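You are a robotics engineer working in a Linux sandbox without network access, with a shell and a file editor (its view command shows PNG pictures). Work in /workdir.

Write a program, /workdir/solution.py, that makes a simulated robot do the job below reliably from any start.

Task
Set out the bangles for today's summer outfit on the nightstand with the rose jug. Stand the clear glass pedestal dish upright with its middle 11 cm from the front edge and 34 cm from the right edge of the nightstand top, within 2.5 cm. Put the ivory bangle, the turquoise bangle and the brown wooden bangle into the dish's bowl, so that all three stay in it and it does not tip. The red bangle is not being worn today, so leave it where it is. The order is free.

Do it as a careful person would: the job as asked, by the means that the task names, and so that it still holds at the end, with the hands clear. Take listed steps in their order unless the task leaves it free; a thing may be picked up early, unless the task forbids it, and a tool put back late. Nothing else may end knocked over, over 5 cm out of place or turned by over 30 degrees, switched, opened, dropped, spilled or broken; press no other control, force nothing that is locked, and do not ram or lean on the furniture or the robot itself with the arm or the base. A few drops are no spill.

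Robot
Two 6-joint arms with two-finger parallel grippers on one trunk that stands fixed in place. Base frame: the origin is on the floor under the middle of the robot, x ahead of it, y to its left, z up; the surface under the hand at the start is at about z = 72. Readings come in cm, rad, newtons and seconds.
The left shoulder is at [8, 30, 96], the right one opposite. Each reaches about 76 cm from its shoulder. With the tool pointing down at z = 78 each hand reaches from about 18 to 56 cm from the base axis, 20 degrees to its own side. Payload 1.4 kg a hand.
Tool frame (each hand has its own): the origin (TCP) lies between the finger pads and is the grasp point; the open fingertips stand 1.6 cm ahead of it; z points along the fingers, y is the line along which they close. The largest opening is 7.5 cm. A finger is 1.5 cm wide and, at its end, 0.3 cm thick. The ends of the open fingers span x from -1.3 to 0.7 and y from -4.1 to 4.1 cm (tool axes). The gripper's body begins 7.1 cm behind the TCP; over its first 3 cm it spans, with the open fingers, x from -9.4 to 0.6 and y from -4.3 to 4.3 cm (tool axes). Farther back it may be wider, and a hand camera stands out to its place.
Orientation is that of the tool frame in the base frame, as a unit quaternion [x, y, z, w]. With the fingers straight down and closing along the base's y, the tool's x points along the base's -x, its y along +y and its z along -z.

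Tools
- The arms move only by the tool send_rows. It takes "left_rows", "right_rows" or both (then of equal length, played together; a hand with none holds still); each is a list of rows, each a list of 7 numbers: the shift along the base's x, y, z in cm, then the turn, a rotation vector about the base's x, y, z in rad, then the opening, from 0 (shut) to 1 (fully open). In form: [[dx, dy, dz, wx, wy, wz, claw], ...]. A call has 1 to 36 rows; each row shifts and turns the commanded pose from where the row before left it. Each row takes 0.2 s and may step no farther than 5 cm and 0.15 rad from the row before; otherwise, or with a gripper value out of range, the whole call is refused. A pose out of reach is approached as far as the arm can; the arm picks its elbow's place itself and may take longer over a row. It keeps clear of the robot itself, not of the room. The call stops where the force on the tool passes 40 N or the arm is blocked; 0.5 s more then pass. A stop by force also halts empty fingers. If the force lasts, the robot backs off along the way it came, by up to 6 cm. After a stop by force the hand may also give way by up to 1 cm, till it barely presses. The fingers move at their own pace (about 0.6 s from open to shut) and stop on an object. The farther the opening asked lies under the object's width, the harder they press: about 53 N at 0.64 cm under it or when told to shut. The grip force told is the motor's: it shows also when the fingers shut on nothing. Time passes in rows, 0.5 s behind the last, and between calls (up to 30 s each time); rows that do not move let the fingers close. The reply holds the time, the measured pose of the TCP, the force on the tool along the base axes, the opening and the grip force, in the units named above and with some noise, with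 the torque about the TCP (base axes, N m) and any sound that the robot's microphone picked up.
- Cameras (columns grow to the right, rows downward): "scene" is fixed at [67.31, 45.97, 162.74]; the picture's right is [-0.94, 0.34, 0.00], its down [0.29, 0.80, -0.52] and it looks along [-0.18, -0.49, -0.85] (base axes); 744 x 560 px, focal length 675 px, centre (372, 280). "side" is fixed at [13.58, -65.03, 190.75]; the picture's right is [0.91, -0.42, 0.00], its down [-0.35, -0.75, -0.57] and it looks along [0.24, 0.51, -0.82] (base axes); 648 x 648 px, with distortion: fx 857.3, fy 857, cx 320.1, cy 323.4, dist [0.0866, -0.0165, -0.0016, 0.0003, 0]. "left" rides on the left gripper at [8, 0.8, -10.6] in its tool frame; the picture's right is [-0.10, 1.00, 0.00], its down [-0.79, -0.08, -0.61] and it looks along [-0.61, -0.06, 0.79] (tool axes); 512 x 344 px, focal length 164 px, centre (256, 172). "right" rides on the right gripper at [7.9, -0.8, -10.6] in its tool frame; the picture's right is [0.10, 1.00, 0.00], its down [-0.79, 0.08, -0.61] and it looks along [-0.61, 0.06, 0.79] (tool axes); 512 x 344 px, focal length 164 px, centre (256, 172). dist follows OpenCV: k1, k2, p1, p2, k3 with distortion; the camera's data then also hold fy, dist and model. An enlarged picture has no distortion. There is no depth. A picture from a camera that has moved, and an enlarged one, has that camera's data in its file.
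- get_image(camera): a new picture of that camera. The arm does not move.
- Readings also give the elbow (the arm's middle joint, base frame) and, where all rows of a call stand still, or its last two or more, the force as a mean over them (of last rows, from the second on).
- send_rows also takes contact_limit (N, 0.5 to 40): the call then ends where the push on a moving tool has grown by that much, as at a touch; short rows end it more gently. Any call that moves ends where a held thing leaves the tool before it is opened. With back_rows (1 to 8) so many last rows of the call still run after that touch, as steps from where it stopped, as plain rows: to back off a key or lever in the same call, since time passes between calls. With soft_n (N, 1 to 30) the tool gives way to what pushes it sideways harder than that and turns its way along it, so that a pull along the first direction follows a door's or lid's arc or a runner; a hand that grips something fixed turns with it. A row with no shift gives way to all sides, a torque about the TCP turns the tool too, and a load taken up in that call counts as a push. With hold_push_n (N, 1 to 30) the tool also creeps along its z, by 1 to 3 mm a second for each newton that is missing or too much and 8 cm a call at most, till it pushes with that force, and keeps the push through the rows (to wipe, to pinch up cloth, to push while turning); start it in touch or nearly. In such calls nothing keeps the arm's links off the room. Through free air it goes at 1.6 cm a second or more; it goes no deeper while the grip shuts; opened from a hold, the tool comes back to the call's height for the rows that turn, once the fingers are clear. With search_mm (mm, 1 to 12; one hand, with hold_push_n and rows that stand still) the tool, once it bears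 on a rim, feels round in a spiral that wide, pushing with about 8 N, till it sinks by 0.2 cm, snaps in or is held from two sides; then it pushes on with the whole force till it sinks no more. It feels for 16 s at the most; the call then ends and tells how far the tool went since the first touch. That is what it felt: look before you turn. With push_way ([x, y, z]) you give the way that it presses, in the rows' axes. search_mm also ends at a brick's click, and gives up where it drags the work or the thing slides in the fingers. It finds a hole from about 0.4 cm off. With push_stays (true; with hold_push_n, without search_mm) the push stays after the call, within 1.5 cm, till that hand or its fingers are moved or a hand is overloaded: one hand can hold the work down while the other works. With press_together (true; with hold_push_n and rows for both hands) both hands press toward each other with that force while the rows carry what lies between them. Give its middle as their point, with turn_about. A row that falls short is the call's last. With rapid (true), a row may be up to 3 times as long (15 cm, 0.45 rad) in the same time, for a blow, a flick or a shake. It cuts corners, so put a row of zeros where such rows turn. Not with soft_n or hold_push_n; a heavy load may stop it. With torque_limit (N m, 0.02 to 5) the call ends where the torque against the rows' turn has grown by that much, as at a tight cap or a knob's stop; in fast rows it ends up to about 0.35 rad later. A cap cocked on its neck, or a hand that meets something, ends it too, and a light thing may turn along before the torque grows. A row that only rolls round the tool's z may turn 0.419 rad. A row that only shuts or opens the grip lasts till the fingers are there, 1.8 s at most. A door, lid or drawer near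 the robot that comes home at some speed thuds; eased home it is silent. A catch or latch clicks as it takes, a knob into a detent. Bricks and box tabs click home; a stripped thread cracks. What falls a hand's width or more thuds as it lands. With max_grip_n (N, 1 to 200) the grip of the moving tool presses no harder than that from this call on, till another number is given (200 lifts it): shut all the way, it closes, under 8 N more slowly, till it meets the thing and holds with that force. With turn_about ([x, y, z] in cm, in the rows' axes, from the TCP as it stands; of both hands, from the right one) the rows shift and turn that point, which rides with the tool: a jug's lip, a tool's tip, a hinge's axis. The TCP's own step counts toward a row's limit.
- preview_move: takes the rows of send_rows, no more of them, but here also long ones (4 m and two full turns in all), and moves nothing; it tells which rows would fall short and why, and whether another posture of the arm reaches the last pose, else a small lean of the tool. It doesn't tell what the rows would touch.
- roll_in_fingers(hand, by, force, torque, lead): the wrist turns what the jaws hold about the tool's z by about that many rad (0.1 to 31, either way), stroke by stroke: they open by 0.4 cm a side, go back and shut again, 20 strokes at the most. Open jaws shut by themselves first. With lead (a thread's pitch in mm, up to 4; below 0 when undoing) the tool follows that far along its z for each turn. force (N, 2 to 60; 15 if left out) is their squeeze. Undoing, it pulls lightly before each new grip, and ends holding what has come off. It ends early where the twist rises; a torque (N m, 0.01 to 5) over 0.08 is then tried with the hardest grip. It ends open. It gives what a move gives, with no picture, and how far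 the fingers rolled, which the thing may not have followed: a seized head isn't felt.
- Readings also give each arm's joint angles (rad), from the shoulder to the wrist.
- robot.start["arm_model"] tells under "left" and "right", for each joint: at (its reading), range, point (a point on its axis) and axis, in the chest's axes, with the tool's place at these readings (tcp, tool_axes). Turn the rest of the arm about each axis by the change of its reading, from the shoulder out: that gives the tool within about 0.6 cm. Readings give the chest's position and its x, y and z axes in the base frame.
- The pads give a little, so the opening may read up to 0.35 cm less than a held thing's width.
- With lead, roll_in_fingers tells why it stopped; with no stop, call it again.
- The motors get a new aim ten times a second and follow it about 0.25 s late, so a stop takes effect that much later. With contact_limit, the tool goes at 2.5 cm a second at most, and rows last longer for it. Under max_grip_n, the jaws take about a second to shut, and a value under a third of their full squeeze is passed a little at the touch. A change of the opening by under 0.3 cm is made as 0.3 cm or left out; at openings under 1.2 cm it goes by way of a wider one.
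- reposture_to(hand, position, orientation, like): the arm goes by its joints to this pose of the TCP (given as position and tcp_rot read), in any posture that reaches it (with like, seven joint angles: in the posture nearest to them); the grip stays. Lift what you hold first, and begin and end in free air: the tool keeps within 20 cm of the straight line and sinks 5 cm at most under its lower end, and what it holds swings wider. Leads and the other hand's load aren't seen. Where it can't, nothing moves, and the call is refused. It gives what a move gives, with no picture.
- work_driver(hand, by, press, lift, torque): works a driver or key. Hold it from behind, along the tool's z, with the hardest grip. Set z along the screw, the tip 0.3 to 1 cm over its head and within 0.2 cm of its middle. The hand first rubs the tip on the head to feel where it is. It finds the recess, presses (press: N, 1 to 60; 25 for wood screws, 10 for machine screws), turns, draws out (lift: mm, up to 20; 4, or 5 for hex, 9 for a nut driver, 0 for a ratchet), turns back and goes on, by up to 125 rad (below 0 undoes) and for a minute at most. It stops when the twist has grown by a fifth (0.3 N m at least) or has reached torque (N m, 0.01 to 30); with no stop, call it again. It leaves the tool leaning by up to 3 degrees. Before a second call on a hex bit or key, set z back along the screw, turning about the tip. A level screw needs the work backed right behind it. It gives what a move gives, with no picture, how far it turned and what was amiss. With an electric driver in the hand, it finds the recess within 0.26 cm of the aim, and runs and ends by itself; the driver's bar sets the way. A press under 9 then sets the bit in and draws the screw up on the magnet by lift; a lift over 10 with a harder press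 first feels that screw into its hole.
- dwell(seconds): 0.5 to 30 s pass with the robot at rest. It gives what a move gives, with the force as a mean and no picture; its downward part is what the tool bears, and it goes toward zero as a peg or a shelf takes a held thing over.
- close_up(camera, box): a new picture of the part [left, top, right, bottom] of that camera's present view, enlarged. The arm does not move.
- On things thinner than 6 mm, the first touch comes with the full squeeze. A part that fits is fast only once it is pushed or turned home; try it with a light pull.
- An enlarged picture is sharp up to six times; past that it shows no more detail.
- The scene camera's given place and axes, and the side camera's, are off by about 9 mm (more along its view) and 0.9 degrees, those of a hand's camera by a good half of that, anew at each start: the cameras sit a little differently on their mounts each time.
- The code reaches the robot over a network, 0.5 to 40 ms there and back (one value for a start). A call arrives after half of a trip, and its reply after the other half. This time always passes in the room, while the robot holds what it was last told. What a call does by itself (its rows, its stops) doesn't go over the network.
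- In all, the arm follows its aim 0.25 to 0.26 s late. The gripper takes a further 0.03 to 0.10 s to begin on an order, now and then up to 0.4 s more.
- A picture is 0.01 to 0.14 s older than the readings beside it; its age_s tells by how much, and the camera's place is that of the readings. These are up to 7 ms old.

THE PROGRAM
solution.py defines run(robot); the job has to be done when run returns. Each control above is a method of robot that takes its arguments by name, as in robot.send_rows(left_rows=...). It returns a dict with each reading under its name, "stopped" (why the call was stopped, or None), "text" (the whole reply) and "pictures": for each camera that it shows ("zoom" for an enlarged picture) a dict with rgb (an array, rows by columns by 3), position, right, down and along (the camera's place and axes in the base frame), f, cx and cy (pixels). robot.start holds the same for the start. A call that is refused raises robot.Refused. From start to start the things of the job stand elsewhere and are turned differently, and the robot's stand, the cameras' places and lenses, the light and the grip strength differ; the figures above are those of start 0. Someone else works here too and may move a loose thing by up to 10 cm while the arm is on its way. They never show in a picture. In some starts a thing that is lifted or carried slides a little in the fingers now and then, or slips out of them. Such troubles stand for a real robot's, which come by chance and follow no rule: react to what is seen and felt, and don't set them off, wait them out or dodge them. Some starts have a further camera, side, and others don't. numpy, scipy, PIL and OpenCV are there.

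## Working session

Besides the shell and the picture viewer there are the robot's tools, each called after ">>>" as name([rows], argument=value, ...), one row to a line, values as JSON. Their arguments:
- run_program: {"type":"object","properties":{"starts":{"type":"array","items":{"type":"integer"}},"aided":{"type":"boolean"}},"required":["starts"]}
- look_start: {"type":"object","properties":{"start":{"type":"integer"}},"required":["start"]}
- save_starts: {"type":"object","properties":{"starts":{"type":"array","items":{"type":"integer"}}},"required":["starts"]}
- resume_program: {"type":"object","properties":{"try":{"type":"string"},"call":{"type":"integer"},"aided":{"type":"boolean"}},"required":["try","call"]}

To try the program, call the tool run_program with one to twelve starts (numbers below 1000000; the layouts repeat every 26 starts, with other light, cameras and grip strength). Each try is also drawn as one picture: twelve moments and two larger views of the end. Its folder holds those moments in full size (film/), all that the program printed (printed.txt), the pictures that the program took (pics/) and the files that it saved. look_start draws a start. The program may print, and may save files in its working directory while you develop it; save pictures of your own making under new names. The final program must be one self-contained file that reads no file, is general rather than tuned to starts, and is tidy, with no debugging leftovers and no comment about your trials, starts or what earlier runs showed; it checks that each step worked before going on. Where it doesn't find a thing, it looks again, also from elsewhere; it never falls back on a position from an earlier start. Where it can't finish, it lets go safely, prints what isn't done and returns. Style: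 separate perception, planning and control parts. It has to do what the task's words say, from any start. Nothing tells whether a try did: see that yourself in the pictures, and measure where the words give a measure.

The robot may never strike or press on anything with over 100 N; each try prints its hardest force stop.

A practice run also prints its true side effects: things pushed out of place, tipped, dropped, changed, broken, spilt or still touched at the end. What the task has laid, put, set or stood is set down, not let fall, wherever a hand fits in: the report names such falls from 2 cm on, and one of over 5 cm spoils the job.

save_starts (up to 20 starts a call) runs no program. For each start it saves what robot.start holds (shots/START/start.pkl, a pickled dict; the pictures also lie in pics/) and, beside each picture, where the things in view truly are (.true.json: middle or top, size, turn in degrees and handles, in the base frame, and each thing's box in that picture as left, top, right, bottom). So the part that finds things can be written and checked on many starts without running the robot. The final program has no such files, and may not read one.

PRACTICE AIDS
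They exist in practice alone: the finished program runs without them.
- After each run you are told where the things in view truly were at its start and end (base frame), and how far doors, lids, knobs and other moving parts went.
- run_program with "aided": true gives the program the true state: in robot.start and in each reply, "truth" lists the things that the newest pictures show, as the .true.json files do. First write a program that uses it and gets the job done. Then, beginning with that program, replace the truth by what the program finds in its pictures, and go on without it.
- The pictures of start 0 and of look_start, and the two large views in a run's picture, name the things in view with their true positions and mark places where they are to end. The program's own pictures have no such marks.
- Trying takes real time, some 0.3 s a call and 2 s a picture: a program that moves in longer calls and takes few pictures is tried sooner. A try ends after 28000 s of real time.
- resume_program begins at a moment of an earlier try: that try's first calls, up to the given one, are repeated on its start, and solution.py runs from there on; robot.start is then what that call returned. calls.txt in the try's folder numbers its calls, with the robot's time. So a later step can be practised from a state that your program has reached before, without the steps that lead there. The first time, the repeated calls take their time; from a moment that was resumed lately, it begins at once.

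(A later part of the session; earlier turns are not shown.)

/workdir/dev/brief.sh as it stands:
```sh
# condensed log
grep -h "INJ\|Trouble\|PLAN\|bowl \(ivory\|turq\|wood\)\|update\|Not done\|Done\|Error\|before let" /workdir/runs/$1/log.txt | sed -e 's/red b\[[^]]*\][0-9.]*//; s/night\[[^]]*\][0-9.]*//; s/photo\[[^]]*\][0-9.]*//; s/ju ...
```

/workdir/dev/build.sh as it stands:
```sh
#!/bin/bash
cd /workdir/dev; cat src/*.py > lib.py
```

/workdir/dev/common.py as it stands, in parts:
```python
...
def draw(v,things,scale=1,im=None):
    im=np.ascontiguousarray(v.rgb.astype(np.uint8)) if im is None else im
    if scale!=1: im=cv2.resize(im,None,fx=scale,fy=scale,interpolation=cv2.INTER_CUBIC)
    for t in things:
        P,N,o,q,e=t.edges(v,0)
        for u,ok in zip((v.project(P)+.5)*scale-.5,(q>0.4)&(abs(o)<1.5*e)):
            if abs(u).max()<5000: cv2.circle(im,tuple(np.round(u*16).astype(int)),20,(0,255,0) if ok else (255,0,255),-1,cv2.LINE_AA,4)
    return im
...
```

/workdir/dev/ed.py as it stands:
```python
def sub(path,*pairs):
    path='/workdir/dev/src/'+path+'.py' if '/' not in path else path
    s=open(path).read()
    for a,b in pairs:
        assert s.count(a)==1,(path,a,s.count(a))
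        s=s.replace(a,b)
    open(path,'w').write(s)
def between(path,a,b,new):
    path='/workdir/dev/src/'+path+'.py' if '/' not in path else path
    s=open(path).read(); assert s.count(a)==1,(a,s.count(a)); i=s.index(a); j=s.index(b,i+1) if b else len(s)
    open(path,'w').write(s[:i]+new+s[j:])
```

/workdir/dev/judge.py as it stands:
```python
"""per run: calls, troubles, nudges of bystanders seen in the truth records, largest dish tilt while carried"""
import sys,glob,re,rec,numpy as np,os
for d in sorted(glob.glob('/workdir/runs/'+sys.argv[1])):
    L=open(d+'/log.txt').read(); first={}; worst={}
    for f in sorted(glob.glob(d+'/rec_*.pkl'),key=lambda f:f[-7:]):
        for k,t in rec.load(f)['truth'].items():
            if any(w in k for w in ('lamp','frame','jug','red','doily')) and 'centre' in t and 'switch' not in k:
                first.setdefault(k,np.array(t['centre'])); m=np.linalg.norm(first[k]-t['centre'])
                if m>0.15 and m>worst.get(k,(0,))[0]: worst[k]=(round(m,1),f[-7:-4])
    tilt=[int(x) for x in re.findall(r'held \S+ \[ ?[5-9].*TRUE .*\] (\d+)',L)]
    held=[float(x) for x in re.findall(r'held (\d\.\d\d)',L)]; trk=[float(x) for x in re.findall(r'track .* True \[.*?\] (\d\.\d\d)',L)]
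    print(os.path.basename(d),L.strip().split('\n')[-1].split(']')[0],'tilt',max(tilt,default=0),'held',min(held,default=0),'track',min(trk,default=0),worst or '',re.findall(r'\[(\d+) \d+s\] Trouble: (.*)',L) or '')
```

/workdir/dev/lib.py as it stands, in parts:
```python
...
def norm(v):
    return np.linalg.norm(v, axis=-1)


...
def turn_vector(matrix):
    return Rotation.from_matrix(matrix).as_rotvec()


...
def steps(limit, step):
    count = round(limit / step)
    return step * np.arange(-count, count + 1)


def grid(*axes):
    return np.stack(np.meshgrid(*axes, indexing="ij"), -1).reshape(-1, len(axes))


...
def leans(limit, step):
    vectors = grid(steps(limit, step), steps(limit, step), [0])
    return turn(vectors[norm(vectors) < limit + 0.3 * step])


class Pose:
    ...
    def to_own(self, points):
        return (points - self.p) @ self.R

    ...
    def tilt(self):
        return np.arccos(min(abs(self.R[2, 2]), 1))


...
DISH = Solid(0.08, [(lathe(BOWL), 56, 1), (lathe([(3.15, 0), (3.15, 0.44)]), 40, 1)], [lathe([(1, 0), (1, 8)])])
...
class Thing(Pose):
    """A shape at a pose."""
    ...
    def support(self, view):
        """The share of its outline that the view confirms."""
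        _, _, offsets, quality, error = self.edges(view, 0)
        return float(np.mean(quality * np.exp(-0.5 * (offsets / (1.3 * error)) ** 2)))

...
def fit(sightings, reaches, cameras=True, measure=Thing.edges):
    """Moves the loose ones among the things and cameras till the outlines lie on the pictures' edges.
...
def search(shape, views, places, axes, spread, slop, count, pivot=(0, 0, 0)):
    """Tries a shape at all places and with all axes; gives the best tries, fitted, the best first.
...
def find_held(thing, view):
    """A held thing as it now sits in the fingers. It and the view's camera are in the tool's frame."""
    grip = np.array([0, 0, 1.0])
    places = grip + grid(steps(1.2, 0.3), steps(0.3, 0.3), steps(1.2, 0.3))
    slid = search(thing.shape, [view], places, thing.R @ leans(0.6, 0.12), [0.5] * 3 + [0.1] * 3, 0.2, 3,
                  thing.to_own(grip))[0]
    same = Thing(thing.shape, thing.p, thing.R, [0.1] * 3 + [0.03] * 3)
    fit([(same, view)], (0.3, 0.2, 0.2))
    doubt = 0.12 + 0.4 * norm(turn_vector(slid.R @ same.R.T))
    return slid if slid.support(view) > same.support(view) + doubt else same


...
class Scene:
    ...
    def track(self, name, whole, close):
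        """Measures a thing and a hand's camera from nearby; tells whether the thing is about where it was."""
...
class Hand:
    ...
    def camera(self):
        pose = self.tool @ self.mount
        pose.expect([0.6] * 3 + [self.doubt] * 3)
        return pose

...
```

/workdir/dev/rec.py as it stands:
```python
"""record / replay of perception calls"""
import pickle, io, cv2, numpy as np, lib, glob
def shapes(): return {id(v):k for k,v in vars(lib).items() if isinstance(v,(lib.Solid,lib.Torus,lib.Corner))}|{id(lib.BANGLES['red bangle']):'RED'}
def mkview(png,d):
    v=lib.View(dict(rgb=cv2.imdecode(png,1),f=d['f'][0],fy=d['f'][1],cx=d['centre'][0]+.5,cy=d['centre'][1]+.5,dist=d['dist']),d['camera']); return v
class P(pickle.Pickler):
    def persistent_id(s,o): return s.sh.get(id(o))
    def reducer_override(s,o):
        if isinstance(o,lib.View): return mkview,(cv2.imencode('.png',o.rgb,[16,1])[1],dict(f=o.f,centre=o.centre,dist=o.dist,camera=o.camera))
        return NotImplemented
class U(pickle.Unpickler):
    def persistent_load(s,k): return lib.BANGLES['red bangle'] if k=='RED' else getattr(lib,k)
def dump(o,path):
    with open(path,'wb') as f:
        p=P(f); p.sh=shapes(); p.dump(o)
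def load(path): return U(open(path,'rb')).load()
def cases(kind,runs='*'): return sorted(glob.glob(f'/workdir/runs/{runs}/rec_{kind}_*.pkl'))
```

```bash
cd /workdir/dev && cat > h6.py <<'E'
import rec,glob,lib,numpy as np,sys
from lib import *
runs=sorted(glob.glob('/workdir/runs/01[679]_*')+glob.glob('/workdir/runs/02[23]_*'))[int(sys.argv[1])::2]
n=0
for d in runs:
    for f in sorted(glob.glob(d+'/rec_held_*.pkl')):
        r=rec.load(f); thing,view=r['args']; n+=1
        T=r['truth']['glass pedestal dish' if thing.shape is DISH else r['name']]
        grip=np.array([0,0,1.0]); places=grip+grid(steps(1.2,0.3),steps(0.3,0.3),steps(1.2,0.3))
        slid=search(thing.shape,[view],places,thing.R@leans(0.6,0.12),[0.5]*3+[0.1]*3,0.2,3,thing.to_own(grip))[0]
        same=Thing(thing.shape,thing.p,thing.R,[0.1]*3+[0.03]*3); fit([(same,view)],(0.3,0.2,0.2))
        a=norm(turn_vector(slid.R@same.R.T)); s0,s1=same.support(view),slid.support(view)
        old=s1>s0+0.12+0.4*a; new=s1>s0*(1.15+0.75*a)
        if old!=new: print(f[14:26],f[-7:-4],r['name'][:5],'new' if new else 'OLD','true',T['tilt'],'same %.1f (%.2f) slid %.1f (%.2f) a %.1f'%(np.degrees((r['tool']@same).tilt()),s0,np.degrees((r['tool']@slid).tilt()),s1,np.degrees(a)))
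print(n)
E
(python h6.py 0 & python h6.py 1; wait)
```

```text
016_start12/ 231 woode new true 0 same 1.3 (0.55) slid 0.2 (0.65) a 1.2
016_start16/ 143 ivory new true 1 same 1.4 (0.53) slid 2.0 (0.65) a 1.6
016_start16/ 156 ivory new true 1 same 0.3 (0.39) slid 1.0 (0.47) a 1.3
017_start7/r 236 woode new true 1 same 1.3 (0.48) slid 0.9 (0.58) a 1.3
022_start104 102 dish new true 3 same 1.4 (0.22) slid 4.2 (0.35) a 5.5
023_start110 052 dish new true 2 same 1.8 (0.29) slid 7.2 (0.44) a 5.6
023_start110 055 dish new true 3 same 2.4 (0.29) slid 3.4 (0.41) a 1.5
023_start112 053 dish new true 2 same 0.3 (0.44) slid 2.6 (0.55) a 2.7
276
016_start13/ 068 dish new true 5 same 1.9 (0.37) slid 3.3 (0.49) a 5.2
016_start18/ 232 woode new true 0 same 1.1 (0.49) slid 0.3 (0.58) a 1.4
016_start18/ 236 woode new true 0 same 1.1 (0.49) slid 2.9 (0.58) a 1.9
016_start18/ 240 woode new true 1 same 1.0 (0.48) slid 1.0 (0.57) a 1.6
017_start20/ 077 dish new true 3 same 0.4 (0.32) slid 0.7 (0.45) a 1.1
017_start24/ 177 turqu new true 0 same 0.6 (0.56) slid 1.0 (0.66) a 1.5
017_start24/ 181 turqu new true 0 same 1.6 (0.46) slid 1.2 (0.55) a 2.8
017_start24/ 186 turqu new true 2 same 0.5 (0.42) slid 3.4 (0.51) a 3.9
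017_start42/ 118 ivory new true 1 same 1.1 (0.56) slid 0.8 (0.67) a 1.5
017_start42/ 131 ivory new true 3 same 3.0 (0.48) slid 1.3 (0.57) a 1.9
017_start42/ 181 turqu new true 3 same 2.7 (0.53) slid 2.4 (0.63) a 0.5
017_start42/ 189 turqu new true 1 same 0.3 (0.50) slid 2.6 (0.59) a 2.7
017_start42/ 246 woode new true 0 same 0.7 (0.51) slid 1.2 (0.59) a 0.4
019_start103 068 dish new true 2 same 1.6 (0.49) slid 1.7 (0.58) a 1.6
022_start105 064 dish new true 3 same 1.2 (0.38) slid 2.9 (0.50) a 1.8
022_start107 130 ivory new true 0 same 0.6 (0.50) slid 1.3 (0.59) a 1.2
022_start107 237 woode new true 1 same 1.3 (0.54) slid 0.8 (0.66) a 0.9
023_start109 228 woode new true 1 same 1.2 (0.47) slid 1.0 (0.59) a 0.8
023_start111 053 dish new true 3 same 1.0 (0.34) slid 2.6 (0.48) a 3.6
023_start111 237 woode new true 0 same 0.8 (0.49) slid 1.7 (0.61) a 1.0
023_start113 056 dish new true 4 same 1.4 (0.45) slid 1.8 (0.54) a 0.7
023_start113 120 ivory new true 5 same 1.9 (0.49) slid 5.4 (0.65) a 7.1
288
```

```bash
cd /workdir/dev && python - <<'E'
from ed import *
sub('d_fit',('''    doubt = 0.12 + 0.4 * norm(turn_vector(slid.R @ same.R.T))
    return slid if slid.support(view) > same.support(view) + doubt else same
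''','''    doubt = 1.15 + 0.75 * norm(turn_vector(slid.R @ same.R.T))
    return slid if slid.support(view) > doubt * same.support(view) else same
'''))
E
./build.sh; python -c "import lib, dbg"
```

```text
(no output)
```

>>> run_program(starts=[3,5,15,21,20,23], aided=true)

```text
start 3: the program ran to its end; ended at 293 s after 297 calls; force stops 0; side effects: none; picture: runs/024_start3/film.png
truly, at the start (base frame, cm): glass pedestal dish middle [68.0, -6.5, 78.4], turned -90.0 degrees; right nightstand top top [45.0, -0.5, 72.0], turned -90.0 degrees; ivory bangle middle [42.7, -15.8, 72.5], turned -48.0 degrees; glass compote top [68.0, -6.5, 80.9], turned -90.0 degrees; turquoise bangle middle [39.3, 9.5, 72.5], turned 91.0 degrees; wooden bangle middle [42.5, 19.4, 72.5], turned -96.0 degrees; red bangle middle [42.0, -28.0, 72.6], turned -90.0 degrees; dried petal ball middle [64.5, -25.5, 84.8], turned -90.0 degrees; right bedside lamp middle [62.8, 20.9, 89.4], turned -90.0 degrees; lace doily middle [60.5, -25.5, 72.0], its own corners [[55.0, -15.2, 72.1], [50.2, -31.0, 72.1], [70.8, -31.0, 72.1], [70.9, -20.0, 72.1]], 100% lying open; rose jug middle [65.1, -27.1, 79.0], turned -70.0 degrees; white octagonal photo frame middle [61.6, 3.4, 81.5], turned -93.0 degrees; right lamp switch middle [69.2, 16.4, 77.1], turned to 12.0 degrees (shut -12.0, open 12.0); right felt-lined drawer middle [53.3, -0.5, 64.1], slid to 0.0 (shut 0.0, open 27.0)
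truly, at the end (base frame, cm): glass pedestal dish middle [47.5, -3.2, 78.4], turned -67.0 degrees; right nightstand top top [45.0, -0.5, 72.0], turned -90.0 degrees; ivory bangle middle [47.4, -3.0, 83.1], turned -33.0 degrees; glass compote top [47.5, -3.2, 80.9], turned -67.0 degrees; turquoise bangle middle [47.6, -3.2, 84.1], turned 72.0 degrees; wooden bangle middle [47.4, -3.1, 85.1], turned -117.0 degrees; red bangle middle [42.0, -28.0, 72.6], turned -90.0 degrees; dried petal ball middle [64.5, -25.5, 84.8], turned -90.0 degrees; right bedside lamp middle [62.8, 20.9, 89.4], turned -90.0 degrees; white octagonal photo frame middle [61.5, 3.3, 81.5], turned -96.0 degrees; rose jug middle [65.1, -27.1, 79.0], turned -70.0 degrees; lace doily middle [60.5, -25.5, 72.0], its own corners [[55.0, -15.2, 72.1], [50.2, -31.0, 72.1], [70.8, -31.0, 72.1], [70.9, -20.0, 72.1]], 100% lying open; right lamp switch middle [69.2, 16.4, 77.1], turned to 12.0 degrees (shut -12.0, open 12.0)
truly, parts that move: right lamp switch turns from -12 (shut) to 12 (open) degrees: 12 at the start, 12 to 12 on the way, 12 at the end; right felt-lined drawer slides from 0 (shut) to 270 (open) mm: 0 at the start, 0 to 0 on the way, 0 at the end; right pull-out tray slides from 0 (shut) to 260 (open) mm: 0 at the start, 0 to 0 on the way, 0 at the end; upper right bedside drawer slides from 0 (shut) to 300 (open) mm: 0 at the start, 0 to 0 on the way, 0 at the end
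Trouble: the dish is not where it was
Done.

start 5: the program ran to its end; ended at 260 s after 259 calls; force stops 0; side effects: none; picture: runs/024_start5/film.png
truly, at the start (base frame, cm): glass pedestal dish middle [68.0, -11.5, 78.4], turned -90.0 degrees; right nightstand top top [45.0, -5.5, 72.0], turned -90.0 degrees; ivory bangle middle [41.6, -20.0, 72.5], turned 176.0 degrees; glass compote top [68.0, -11.5, 80.9], turned -90.0 degrees; turquoise bangle middle [46.4, 5.3, 72.5], turned -3.0 degrees; wooden bangle middle [45.2, 18.8, 72.5], turned -163.0 degrees; red bangle middle [42.0, -33.0, 72.6], turned -90.0 degrees; dried petal ball middle [64.5, -30.5, 84.8], turned -90.0 degrees; lace doily middle [60.5, -30.5, 72.0], its own corners [[55.0, -20.2, 72.1], [50.2, -36.0, 72.1], [70.8, -36.0, 72.1], [70.9, -25.0, 72.1]], 100% lying open; rose jug middle [65.1, -32.1, 79.0], turned -70.0 degrees; right bedside lamp middle [62.8, 15.9, 89.4], turned -90.0 degrees; white octagonal photo frame middle [61.6, -1.6, 81.5], turned -93.0 degrees; right lamp switch middle [69.2, 11.4, 77.1], turned to 12.0 degrees (shut -12.0, open 12.0); right felt-lined drawer middle [53.3, -5.5, 64.1], slid to 0.0 (shut 0.0, open 27.0); right pull-out tray middle [57.8, -5.5, 58.3], slid to 0.0 (shut 0.0, open 26.0)
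truly, at the end (base frame, cm): glass pedestal dish middle [47.5, -8.0, 78.4], turned -68.0 degrees; right nightstand top top [45.0, -5.5, 72.0], turned -90.0 degrees; ivory bangle middle [47.5, -8.0, 83.1], turned -172.0 degrees; glass compote top [47.5, -8.0, 80.9], turned -68.0 degrees; turquoise bangle middle [47.5, -8.4, 84.1], turned -22.0 degrees; wooden bangle middle [47.4, -7.8, 85.1], turned 176.0 degrees; red bangle middle [42.0, -33.0, 72.6], turned -90.0 degrees; dried petal ball middle [64.5, -30.5, 84.8], turned -90.0 degrees; right bedside lamp middle [62.8, 15.9, 89.4], turned -90.0 degrees; white octagonal photo frame middle [61.6, -1.6, 81.5], turned -93.0 degrees; rose jug middle [65.1, -32.1, 79.0], turned -70.0 degrees; lace doily middle [60.5, -30.5, 72.0], its own corners [[55.0, -20.2, 72.1], [50.2, -36.0, 72.1], [70.8, -36.0, 72.1], [70.9, -25.0, 72.1]], 100% lying open; right lamp switch middle [69.2, 11.4, 77.1], turned to 12.0 degrees (shut -12.0, open 12.0); right felt-lined drawer middle [53.3, -5.5, 64.1], slid to 0.0 (shut 0.0, open 27.0)
truly, parts that move: right lamp switch turns from -12 (shut) to 12 (open) degrees: 12 at the start, 12 to 12 on the way, 12 at the end; right felt-lined drawer slides from 0 (shut) to 270 (open) mm: 0 at the start, 0 to 0 on the way, 0 at the end; right pull-out tray slides from 0 (shut) to 260 (open) mm: 0 at the start, 0 to 0 on the way, 0 at the end; upper right bedside drawer slides from 0 (shut) to 300 (open) mm: 0 at the start, 0 to 0 on the way, 0 at the end
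Done.

start 15: the program ran to its end; ended at 261 s after 255 calls; force stops 0; side effects: none; picture: runs/024_start15/film.png
truly, at the start (base frame, cm): glass pedestal dish middle [63.0, -11.5, 78.4], turned -90.0 degrees; right nightstand top top [40.0, -5.5, 72.0], turned -90.0 degrees; ivory bangle middle [34.1, -23.1, 72.5], turned -92.0 degrees; glass compote top [63.0, -11.5, 80.9], turned -90.0 degrees; turquoise bangle middle [35.5, 9.4, 72.5], turned 90.0 degrees; wooden bangle middle [38.2, 23.2, 72.5], turned 56.0 degrees; red bangle middle [37.0, -33.0, 72.6], turned -90.0 degrees; dried petal ball middle [59.5, -30.5, 84.8], turned -90.0 degrees; rose jug middle [60.1, -32.1, 79.0], turned -70.0 degrees; lace doily middle [55.5, -30.5, 72.0], its own corners [[50.0, -20.2, 72.1], [45.2, -36.0, 72.1], [65.8, -36.0, 72.1], [65.9, -25.0, 72.1]], 100% lying open; right bedside lamp middle [57.8, 15.9, 89.4], turned -90.0 degrees; right lamp switch middle [64.2, 11.4, 77.1], turned to 12.0 degrees (shut -12.0, open 12.0); white octagonal photo frame middle [56.6, -1.6, 81.5], turned -93.0 degrees; right felt-lined drawer middle [48.3, -5.5, 64.1], slid to 0.0 (shut 0.0, open 27.0)
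truly, at the end (base frame, cm): glass pedestal dish middle [42.5, -7.9, 78.4], turned -63.0 degrees; right nightstand top top [40.0, -5.5, 72.0], turned -90.0 degrees; ivory bangle middle [42.4, -8.0, 83.1], turned -100.0 degrees; glass compote top [42.5, -7.9, 80.9], turned -63.0 degrees; turquoise bangle middle [42.3, -8.0, 84.1], turned 78.0 degrees; wooden bangle middle [42.7, -7.2, 85.0], turned 22.0 degrees; red bangle middle [37.0, -33.0, 72.6], turned -90.0 degrees; dried petal ball middle [59.5, -30.5, 84.8], turned -90.0 degrees; right bedside lamp middle [57.8, 15.9, 89.4], turned -90.0 degrees; rose jug middle [60.1, -32.1, 79.0], turned -70.0 degrees; white octagonal photo frame middle [56.6, -1.6, 81.5], turned -93.0 degrees; lace doily middle [55.5, -30.5, 72.0], its own corners [[50.0, -20.2, 72.1], [45.2, -36.0, 72.1], [65.8, -36.0, 72.1], [65.9, -25.0, 72.1]], 100% lying open; right lamp switch middle [64.2, 11.4, 77.1], turned to 12.0 degrees (shut -12.0, open 12.0); right felt-lined drawer middle [48.3, -5.5, 64.1], slid to 0.0 (shut 0.0, open 27.0)
truly, parts that move: right lamp switch turns from -12 (shut) to 12 (open) degrees: 12 at the start, 12 to 12 on the way, 12 at the end; right felt-lined drawer slides from 0 (shut) to 270 (open) mm: 0 at the start, 0 to 0 on the way, 0 at the end; right pull-out tray slides from 0 (shut) to 260 (open) mm: 0 at the start, 0 to 0 on the way, 0 at the end; upper right bedside drawer slides from 0 (shut) to 300 (open) mm: 0 at the start, 0 to 0 on the way, 0 at the end
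Done.

start 21: the program ran to its end; ended at 254 s after 258 calls; force stops 0; side effects: none; picture: runs/024_start21/film.png
truly, at the start (base frame, cm): glass pedestal dish middle [68.0, -11.5, 78.4], turned -90.0 degrees; right nightstand top top [45.0, -5.5, 72.0], turned -90.0 degrees; ivory bangle middle [42.1, -20.1, 72.5], turned -166.0 degrees; glass compote top [68.0, -11.5, 80.9], turned -90.0 degrees; turquoise bangle middle [40.8, 4.0, 72.5], turned 146.0 degrees; wooden bangle middle [43.9, 17.9, 72.5], turned 135.0 degrees; red bangle middle [42.0, -33.0, 72.6], turned -90.0 degrees; dried petal ball middle [64.5, -30.5, 84.8], turned -90.0 degrees; lace doily middle [60.5, -30.5, 72.0], its own corners [[55.0, -20.2, 72.1], [50.2, -36.0, 72.1], [70.8, -36.0, 72.1], [70.9, -25.0, 72.1]], 100% lying open; rose jug middle [65.1, -32.1, 79.0], turned -70.0 degrees; right bedside lamp middle [62.8, 15.9, 89.4], turned -90.0 degrees; white octagonal photo frame middle [61.6, -1.6, 81.5], turned -93.0 degrees; right felt-lined drawer middle [53.3, -5.5, 64.1], slid to 0.0 (shut 0.0, open 27.0); right pull-out tray middle [57.8, -5.5, 58.3], slid to 0.0 (shut 0.0, open 26.0)
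truly, at the end (base frame, cm): glass pedestal dish middle [47.6, -8.2, 78.4], turned -81.0 degrees; right nightstand top top [45.0, -5.5, 72.0], turned -90.0 degrees; ivory bangle middle [47.5, -8.0, 83.1], turned -154.0 degrees; glass compote top [47.6, -8.2, 80.9], turned -81.0 degrees; turquoise bangle middle [47.7, -8.6, 84.0], turned 129.0 degrees; wooden bangle middle [47.6, -8.2, 85.0], turned 114.0 degrees; red bangle middle [42.0, -33.0, 72.6], turned -90.0 degrees; dried petal ball middle [64.5, -30.5, 84.8], turned -90.0 degrees; right bedside lamp middle [62.8, 15.9, 89.4], turned -90.0 degrees; rose jug middle [65.1, -32.1, 79.0], turned -70.0 degrees; white octagonal photo frame middle [61.6, -1.6, 81.5], turned -93.0 degrees; lace doily middle [60.5, -30.5, 72.0], its own corners [[55.0, -20.2, 72.1], [50.2, -36.0, 72.1], [70.8, -36.0, 72.1], [70.9, -25.0, 72.1]], 100% lying open; right felt-lined drawer middle [53.3, -5.5, 64.1], slid to 0.0 (shut 0.0, open 27.0)
truly, parts that move: right felt-lined drawer slides from 0 (shut) to 270 (open) mm: 0 at the start, 0 to 0 on the way, 0 at the end; right pull-out tray slides from 0 (shut) to 260 (open) mm: 0 at the start, 0 to 0 on the way, 0 at the end; upper right bedside drawer slides from 0 (shut) to 300 (open) mm: 0 at the start, 0 to 0 on the way, 0 at the end
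Done.

start 20: the program ran to its end; ended at 331 s after 344 calls; force stops 0; side effects: none; picture: runs/024_start20/film.png
truly, at the start (base frame, cm): glass pedestal dish middle [73.0, -11.5, 78.4], turned -90.0 degrees; right nightstand top top [50.0, -5.5, 72.0], turned -90.0 degrees; ivory bangle middle [44.1, -21.5, 72.5], turned 84.0 degrees; glass compote top [73.0, -11.5, 80.9], turned -90.0 degrees; turquoise bangle middle [45.8, 7.7, 72.5], turned -103.0 degrees; wooden bangle middle [47.4, 24.2, 72.5], turned -2.0 degrees; red bangle middle [47.0, -33.0, 72.6], turned -90.0 degrees; dried petal ball middle [69.5, -30.5, 84.8], turned -90.0 degrees; lace doily middle [65.5, -30.5, 72.0], its own corners [[60.0, -20.2, 72.1], [55.2, -36.0, 72.1], [75.8, -36.0, 72.1], [75.9, -25.0, 72.1]], 100% lying open; rose jug middle [70.1, -32.1, 79.0], turned -70.0 degrees; right bedside lamp middle [67.8, 15.9, 89.4], turned -90.0 degrees; white octagonal photo frame middle [66.6, -1.6, 81.5], turned -93.0 degrees; right felt-lined drawer middle [58.3, -5.5, 64.1], slid to 0.0 (shut 0.0, open 27.0); right lamp switch middle [74.2, 11.4, 77.1], turned to 12.0 degrees (shut -12.0, open 12.0)
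truly, at the end (base frame, cm): glass pedestal dish middle [52.6, -8.6, 78.4], turned -82.0 degrees; right nightstand top top [50.0, -5.5, 72.0], turned -90.0 degrees; ivory bangle middle [52.5, -8.9, 83.1], turned 76.0 degrees; glass compote top [52.6, -8.6, 80.9], turned -82.0 degrees; turquoise bangle middle [52.6, -8.3, 84.0], turned -119.0 degrees; wooden bangle middle [52.8, -8.4, 85.0], turned -28.0 degrees; red bangle middle [47.0, -33.0, 72.6], turned -90.0 degrees; right bedside lamp middle [67.8, 15.9, 89.4], turned -90.0 degrees; dried petal ball middle [69.5, -30.5, 84.8], turned -90.0 degrees; white octagonal photo frame middle [66.6, -1.6, 81.5], turned -93.0 degrees; rose jug middle [70.1, -32.1, 79.0], turned -70.0 degrees; lace doily middle [65.5, -30.5, 72.0], its own corners [[60.0, -20.2, 72.1], [55.2, -36.0, 72.1], [75.8, -36.0, 72.1], [75.9, -25.0, 72.1]], 100% lying open
truly, parts that move: right felt-lined drawer slides from 0 (shut) to 270 (open) mm: 0 at the start, 0 to 0 on the way, 0 at the end; right lamp switch turns from -12 (shut) to 12 (open) degrees: 12 at the start, 12 to 12 on the way, 12 at the end; right pull-out tray slides from 0 (shut) to 260 (open) mm: 0 at the start, 0 to 0 on the way, 0 at the end; upper right bedside drawer slides from 0 (shut) to 300 (open) mm: 0 at the start, 0 to 0 on the way, 0 at the end
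Trouble: no hand can take the wooden bangle
Done.

start 23: the program ran to its end; ended at 261 s after 260 calls; force stops 0; side effects: none; picture: runs/024_start23/film.png
truly, at the start (base frame, cm): glass pedestal dish middle [68.0, -6.5, 78.4], turned -90.0 degrees; right nightstand top top [45.0, -0.5, 72.0], turned -90.0 degrees; ivory bangle middle [40.4, -15.0, 72.5], turned -7.0 degrees; glass compote top [68.0, -6.5, 80.9], turned -90.0 degrees; turquoise bangle middle [42.6, 8.9, 72.5], turned 75.0 degrees; wooden bangle middle [45.8, 25.1, 72.5], turned 117.0 degrees; red bangle middle [42.0, -28.0, 72.6], turned -90.0 degrees; dried petal ball middle [64.5, -25.5, 84.8], turned -90.0 degrees; right bedside lamp middle [62.8, 20.9, 89.4], turned -90.0 degrees; lace doily middle [60.5, -25.5, 72.0], its own corners [[55.0, -15.2, 72.1], [50.2, -31.0, 72.1], [70.8, -31.0, 72.1], [70.9, -20.0, 72.1]], 100% lying open; rose jug middle [65.1, -27.1, 79.0], turned -70.0 degrees; white octagonal photo frame middle [61.6, 3.4, 81.5], turned -93.0 degrees; right lamp switch middle [69.2, 16.4, 77.1], turned to 12.0 degrees (shut -12.0, open 12.0)
truly, at the end (base frame, cm): glass pedestal dish middle [47.4, -3.1, 78.4], turned -69.0 degrees; right nightstand top top [45.0, -0.5, 72.0], turned -90.0 degrees; ivory bangle middle [47.2, -3.2, 83.1], turned -5.0 degrees; glass compote top [47.4, -3.1, 80.9], turned -69.0 degrees; turquoise bangle middle [47.2, -3.0, 84.1], turned 72.0 degrees; wooden bangle middle [47.4, -2.9, 85.1], turned 90.0 degrees; red bangle middle [42.0, -28.0, 72.6], turned -90.0 degrees; right bedside lamp middle [62.8, 20.9, 89.4], turned -90.0 degrees; dried petal ball middle [64.5, -25.5, 84.8], turned -90.0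 degrees; white octagonal photo frame middle [61.6, 3.4, 81.5], turned -93.0 degrees; rose jug middle [65.1, -27.1, 79.0], turned -70.0 degrees; lace doily middle [60.5, -25.5, 72.0], its own corners [[55.0, -15.2, 72.1], [50.2, -31.0, 72.1], [70.8, -31.0, 72.1], [70.9, -20.0, 72.1]], 100% lying open; right lamp switch middle [69.2, 16.4, 77.1], turned to 12.0 degrees (shut -12.0, open 12.0)
truly, parts that move: right lamp switch turns from -12 (shut) to 12 (open) degrees: 12 at the start, 12 to 12 on the way, 12 at the end; right felt-lined drawer slides from 0 (shut) to 270 (open) mm: 0 at the start, 0 to 0 on the way, 0 at the end; right pull-out tray slides from 0 (shut) to 260 (open) mm: 0 at the start, 0 to 0 on the way, 0 at the end; upper right bedside drawer slides from 0 (shut) to 300 (open) mm: 0 at the start, 0 to 0 on the way, 0 at the end
Done.
```

```bash
cd /workdir/dev && python judge.py '024_*'
```

```text
024_start15 [255 260s tilt 4 held 0.46 track 0.56  
024_start20 [344 331s tilt 5 held 0.39 track 0.55  [('282', 'no hand can take the wooden bangle')]
024_start21 [258 254s tilt 3 held 0.5 track 0.45  
024_start23 [260 260s tilt 3 held 0.48 track 0.45  
024_start3 [297 293s tilt 4 held 0.38 track 0.39 {'white octagonal photo frame': (np.float64(0.8), '087')} [('34', 'the dish is not where it was')]
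024_start5 [259 260s tilt 3 held 0.52 track 0.44  
```

```bash
cd /workdir && dev/brief.sh 024_start20 | cut -c1-170; grep "locate" runs/024_start20/log.txt | awk 'NR%4==0' | cut -c1-100; echo; grep -v "locate" runs/024_start3/log.txt | awk -F'[][ ]' '$2>=34 && $2<=105' | cut -c1-200
```

```text
[25 22s] update 9 views; ivory[ 44. -21.7]0.92 turqu[45.6 7.4]0.87 woode[47.1 23.9]0.77 dish[ 72.8 -11.7]0.66 bowl [] missing [] dish_err 21.21
[25 22s] PLAN dish dish right 0.8 0.85 1.0 4.5
[80 89s] before let go [52.55 -8.41 72.84] tilt 2.4 TRUE [53.1, -8.1, 78.7] 5
[93 102s] update 4 views; ivory[ 44. -21.7]0.91 turqu[45.6 7.4]0.86 woode[47.1 23.8]0.79 dish[53.5 -8.4]0.70 bowl [] missing [] dish_err 1.71
[93 102s] PLAN dish dish left 1.0 0.6 -1.0 0.8
[149 144s] before let go [52.15 -8.85 72.09] tilt 1.2 TRUE [52.2, -8.4, 78.6] 3
[163 158s] update 4 views; ivory[ 44. -21.7]0.91 turqu[45.6 7.4]0.81 woode[47.1 23.9]0.78 dish[52.4 -8.8]0.71 bowl [] missing [] dish_err 0.62
[163 158s] PLAN ivory ivory right 0.42 0.4 1.0 12.3
[202 196s] before let go [52.47 -9.15 84.56] tilt 0.3 TRUE [52.5, -9.0, 84.6] 0
[207 200s] bowl ivory True (([-0.02, -0.25, 11.07]), 8) TRUE [52.5, -8.8, 83.1] 9
[218 210s] update 4 views; turqu[45.6 7.4]0.84 woode[47.1 23.8]0.80 dish[52.4 -8.8]0.73 bowl ['ivory'] missing [] dish_err 0.63
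[218 210s] PLAN turquoise turquoise right 0.42 0.0 1.0 13.0
[266 257s] before let go [52.55 -8.96 84.68] tilt 0.1 TRUE [52.5, -8.7, 84.8] 2
[271 261s] bowl turquoise True (([-0.16, 0.02, 12.19]), 11) TRUE [52.6, -8.5, 84.0] 9
[282 272s] update 4 views; woode[47.1 23.8]0.77 dish[52.4 -8.8]0.75 bowl ['ivory', 'turquoise'] missing [] dish_err 0.62
[282 272s] Trouble: no hand can take the wooden
[290 278s] update 4 views; woode[47.1 23.8]0.78 dish[52.4 -8.8]0.75 bowl ['ivory', 'turquoise'] missing [] dish_err 0.62
[290 278s] PLAN wooden wooden left 0.66 0.0 1.0 13.5
[329 317s] before let go [52.32 -8.92 85.88] tilt 0.4 TRUE [52.7, -8.8, 86.0] 1
[334 321s] bowl wooden True (([ 0.13, 0.3 , 13.13]), 9) TRUE [52.8, -8.4, 85.0] 10
[344 331s] update 4 views; dish[52.4 -8.8]0.73 bowl ['ivory', 'turquoise', 'wooden'] missing [] dish_err 0.63
[344 331s] Done.
[39 54s]   locate tool [ 66.61 -14.82  85.79] err [-0.31 -0.07 -0.5 ] [ 1.6  1.2 -0.5] gap 3.59
[58 69s]   locate tool [ 67.07 -19.99  85.42] err [ 0.15 -0.5  -0.79] [1.  2.6 0.4] gap 0.41
[71 81s]   locate tool [ 50.   -13.11  85.17] err [ 0.03 -0.66 -0.44] [ 1.5  2.  -1. ] gap 0.41
[107 116s]   locate tool [51.59 -1.81 86.1 ] err [ 0.04  0.24 -0.46] [0.2 2.  1.2] gap 3.59
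[128 132s]   locate tool [53.23 -3.94 85.56] err [-0.04  0.33 -0.67] [0.3 2.  1. ] gap 0.37
[141 138s]   locate tool [51.96 -3.76 85.1 ] err [-0.03  0.2  -0.66] [0.5 2.7 1. ] gap 0.37
[190 188s]   locate tool [ 45.45 -15.46  88.34] err [-0.03 -0.5  -0.21] [-0.1  2.  -2.1] gap 1.0
[224 223s]   locate tool [42.92  8.83 81.34] err [-0.01 -0.91 -0.51] [-1.2  1.5 -2.2] gap 3.55
[249 244s]   locate tool [45.05  4.02 88.79] err [-0.16 -0.64 -0.59] [-0.7  1.3 -1.7] gap 0.96
[295 289s]   locate tool [47.07 27.08 82.  ] err [-0.28 -0.46 -0.15] [-1.1  1.7  0.5] gap 3.59
[322 314s]   locate tool [54.36 -5.85 89.68] err [-0.01  0.36 -0.62] [0.3 1.9 0.8] gap 0.89

[34 52s] track dish False [67.81 -6.68 71.92] 0.06 cam [-0.6  -0.45 -0.32] [-0.2 -1.2  1.6] TRUE [67.2, -3.6, 78.4] 0
[34 52s] Trouble: the dish is not where it was
[35 55s]   way [ 54.8 -11.   90.3] [ 48.2 -15.   93.6] [ 41.6 -19.   96.8] [ 35. -23. 100.] cost 27 clear 6.6
[38 60s]   way [ 32.2  35.  100.1] [ 33.1  31.  100. ] [ 34.1  27.  100. ] [ 35.  23. 100.] cost 13 clear 13.7
[45 64s] update 4 views; turqu[39.1  9.4]0.81 woode[42.3 19.2]0.77 red b[ 41.9 -28.1]0.72 ivory[ 42.5 -15.9]0.91 night[ 35.8 -37.5]0.61 photo[56.7  3.5]0.69 jug[ 64.3 -25.5]0.49 lamp[62.5 20.7]0.56 di
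[45 64s]   way [65.3 -8.3 85.5] [ 54.3 -18.2  85.5] [ 48.9 -12.   85.3] [45.9 -8.4 85.1] cost 366 clear 0.2
[45 64s]   way [66.  -8.5 85.3] [ 54.9 -18.2  85.3] [ 49.6 -12.   85. ] [46.6 -8.4 84.9] cost 365 clear 0.2
[45 64s]   way [64.4 -7.9 85.5] [ 65.1 -12.3  85.5] [ 52.1 -18.   85.5] [44.9 -8.2 85.1] cost 196 clear 0.6
[45 64s]   way [63.8 -7.6 85.7] [ 64.  -11.9  85.7] [ 51.8 -17.3  85.7] [44.3 -7.9 85.3] cost 229 clear 0.6
[45 64s]   way [65.  -8.2 85.3] [ 66.  -12.2  85.3] [ 52.9 -18.3  85.3] [45.6 -8.3 84.9] cost 201 clear 0.6
[45 64s]   way [67.  -8.6 85.3] [ 55.9 -16.9  85.3] [47.5 -9.6 85.3] [47.6 -8.4 84.9] cost 400 clear 0.2
[45 64s] PLAN dish dish right 1.0 0.85 1.0 6.8
[48 71s]   way [ 35.3 -22.6 100.9] [ 42.6 -18.5  97.1] [ 49.8 -14.5  93.3] [ 57.  -10.4  89.5] cost 29 clear 4.8
[51 74s] track dish True [66.93 -3.67 71.91] 0.52 cam [-0.02 -0.57 -0.29] [ 0.7 -0.   0.8] TRUE [67.2, -3.6, 78.4] 0
[54 76s] track dish True [66.87 -3.83 71.92] 0.51 cam [-0.07 -0.32 -0.01] [-0.4  0.   1.1] TRUE [67.2, -3.6, 78.4] 0
[57 78s] track dish True [66.84 -3.84 71.92] 0.51 cam [ 0.06 -0.15 -0.01] [0.3 0.1 0.3] TRUE [67.2, -3.6, 78.4] 0
[60 79s] track dish True [66.79 -3.87 71.93] 0.47 cam [-0.06 -0.1   0.03] [-0.3 -0.1  0. ] TRUE [67.2, -3.6, 78.4] 0
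[63 80s] track dish True [66.74 -4.01 71.91] 0.44 cam [-0.07 -0.25 -0.29] [ 0.1 -0.5  0.9] TRUE [67.2, -3.6, 78.4] 0
[66 82s] track dish True [66.35 -4.05 71.9 ] 0.47 cam [-0.16 -0.63  0.19] [0.5 0.6 1.5] TRUE [67.2, -3.6, 78.4] 0
[69 83s] track dish True [66.09 -3.96 71.88] 0.41 cam [-0.13  0.01 -0.13] [0.  0.3 0.1] TRUE [67.2, -3.6, 78.4] 0
[72 84s] track dish True [66.07 -3.92 71.86] 0.39 cam [0.01 0.   0.01] [0.1 0.2 0.2] TRUE [67.2, -3.6, 78.4] 0
[75 86s] track dish True [65.94 -3.9  71.83] 0.41 cam [0.01 0.08 0.08] [ 0.   0.2 -0.2] TRUE [67.2, -3.6, 78.4] 0
[83 95s] held 0.38 [ 9.15 -2.1   9.2 ] d [ 0.27  0.67 -0.03] lean 3.1 TRUE [66.5, -3.1, 79.7] 4
[83 95s] pinched tool [64.02 -8.33 85.25] err [-0.55 -0.98 -0.79] [1.8 2.4 2.8] gap 0.52 TRUE [66.5, -3.1, 79.7] 4
[83 95s]   way [64.6 -8.  85.6] [ 57.8 -17.9  85.2] [ 48.  -11.3  85.5] [46.4 -8.3 85.2] cost 358 clear 0.2
[87 99s] held 0.50 [ 9.15 -2.11  9.22] d [-0.   -0.02  0.01] lean 0.3 TRUE [63.3, -7.6, 80.1] 1
[90 102s] held 0.42 [ 9.13 -2.12  9.23] d [-0.02 -0.01  0.01] lean 0.3 TRUE [59.2, -12.1, 79.0] 1
[93 105s] held 0.50 [ 9.13 -2.12  9.17] d [-0.    0.   -0.05] lean 0.3 TRUE [54.4, -9.6, 79.4] 1
[96 108s] held 0.48 [ 9.15 -2.13  9.15] d [ 0.02 -0.01 -0.02] lean 0.5 TRUE [49.0, -6.5, 80.0] 1
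[99 109s] held 0.46 [ 9.16 -2.13  9.14] d [ 0.   -0.   -0.01] lean 0.0 TRUE [48.1, -4.8, 79.8] 1
[102 111s] held 0.49 [ 9.17 -2.14  9.14] d [ 0.01 -0.01  0.01] lean 0.3 TRUE [47.1, -3.5, 79.3] 1
```

```bash
cd /workdir/dev && python - <<'E'
import rec,glob,lib,numpy as np,cv2
from lib import *
from common import draw
ims=[]
for n in (57,63,66,75):
    d=rec.load(f'/workdir/runs/024_start3/rec_track_{n:03d}.pkl')
    s,name,whole,close=d['args']; s.track(name,whole,close); im=draw(whole,list(s.things.values()))
    print(n,{k[:5]:round(t.support(whole),2) for k,t in s.things.items()},whole.camera.p.round(1))
    ims.append(cv2.resize(im,(768,516))[...,::-1])
cv2.imwrite('/workdir/view/a.png',np.vstack([np.hstack(ims[:2]),np.hstack(ims[2:])]))
E
```

```text
57 {'turqu': 0.0, 'woode': 0.0, 'red b': 0.0, 'ivory': 0.0, 'night': 0.01, 'photo': 0.33, 'jug': 0.47, 'lamp': 0.02, 'dish': 0.47} [48.8 -8.8 86.9]
63 {'turqu': 0.0, 'woode': 0.0, 'red b': 0.0, 'ivory': 0.0, 'night': 0.0, 'photo': 0.26, 'jug': 0.35, 'lamp': 0.01, 'dish': 0.4} [51.1 -8.3 85.1]
66 {'turqu': 0.0, 'woode': 0.0, 'red b': 0.0, 'ivory': 0.0, 'night': 0.0, 'photo': 0.25, 'jug': 0.27, 'lamp': 0.0, 'dish': 0.4} [52.1 -8.4 84.8]
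75 {'turqu': 0.0, 'woode': 0.0, 'red b': 0.0, 'ivory': 0.0, 'night': 0.0, 'photo': 0.3, 'jug': 0.33, 'lamp': 0.0, 'dish': 0.34} [51.6 -7.6 84.6]
```

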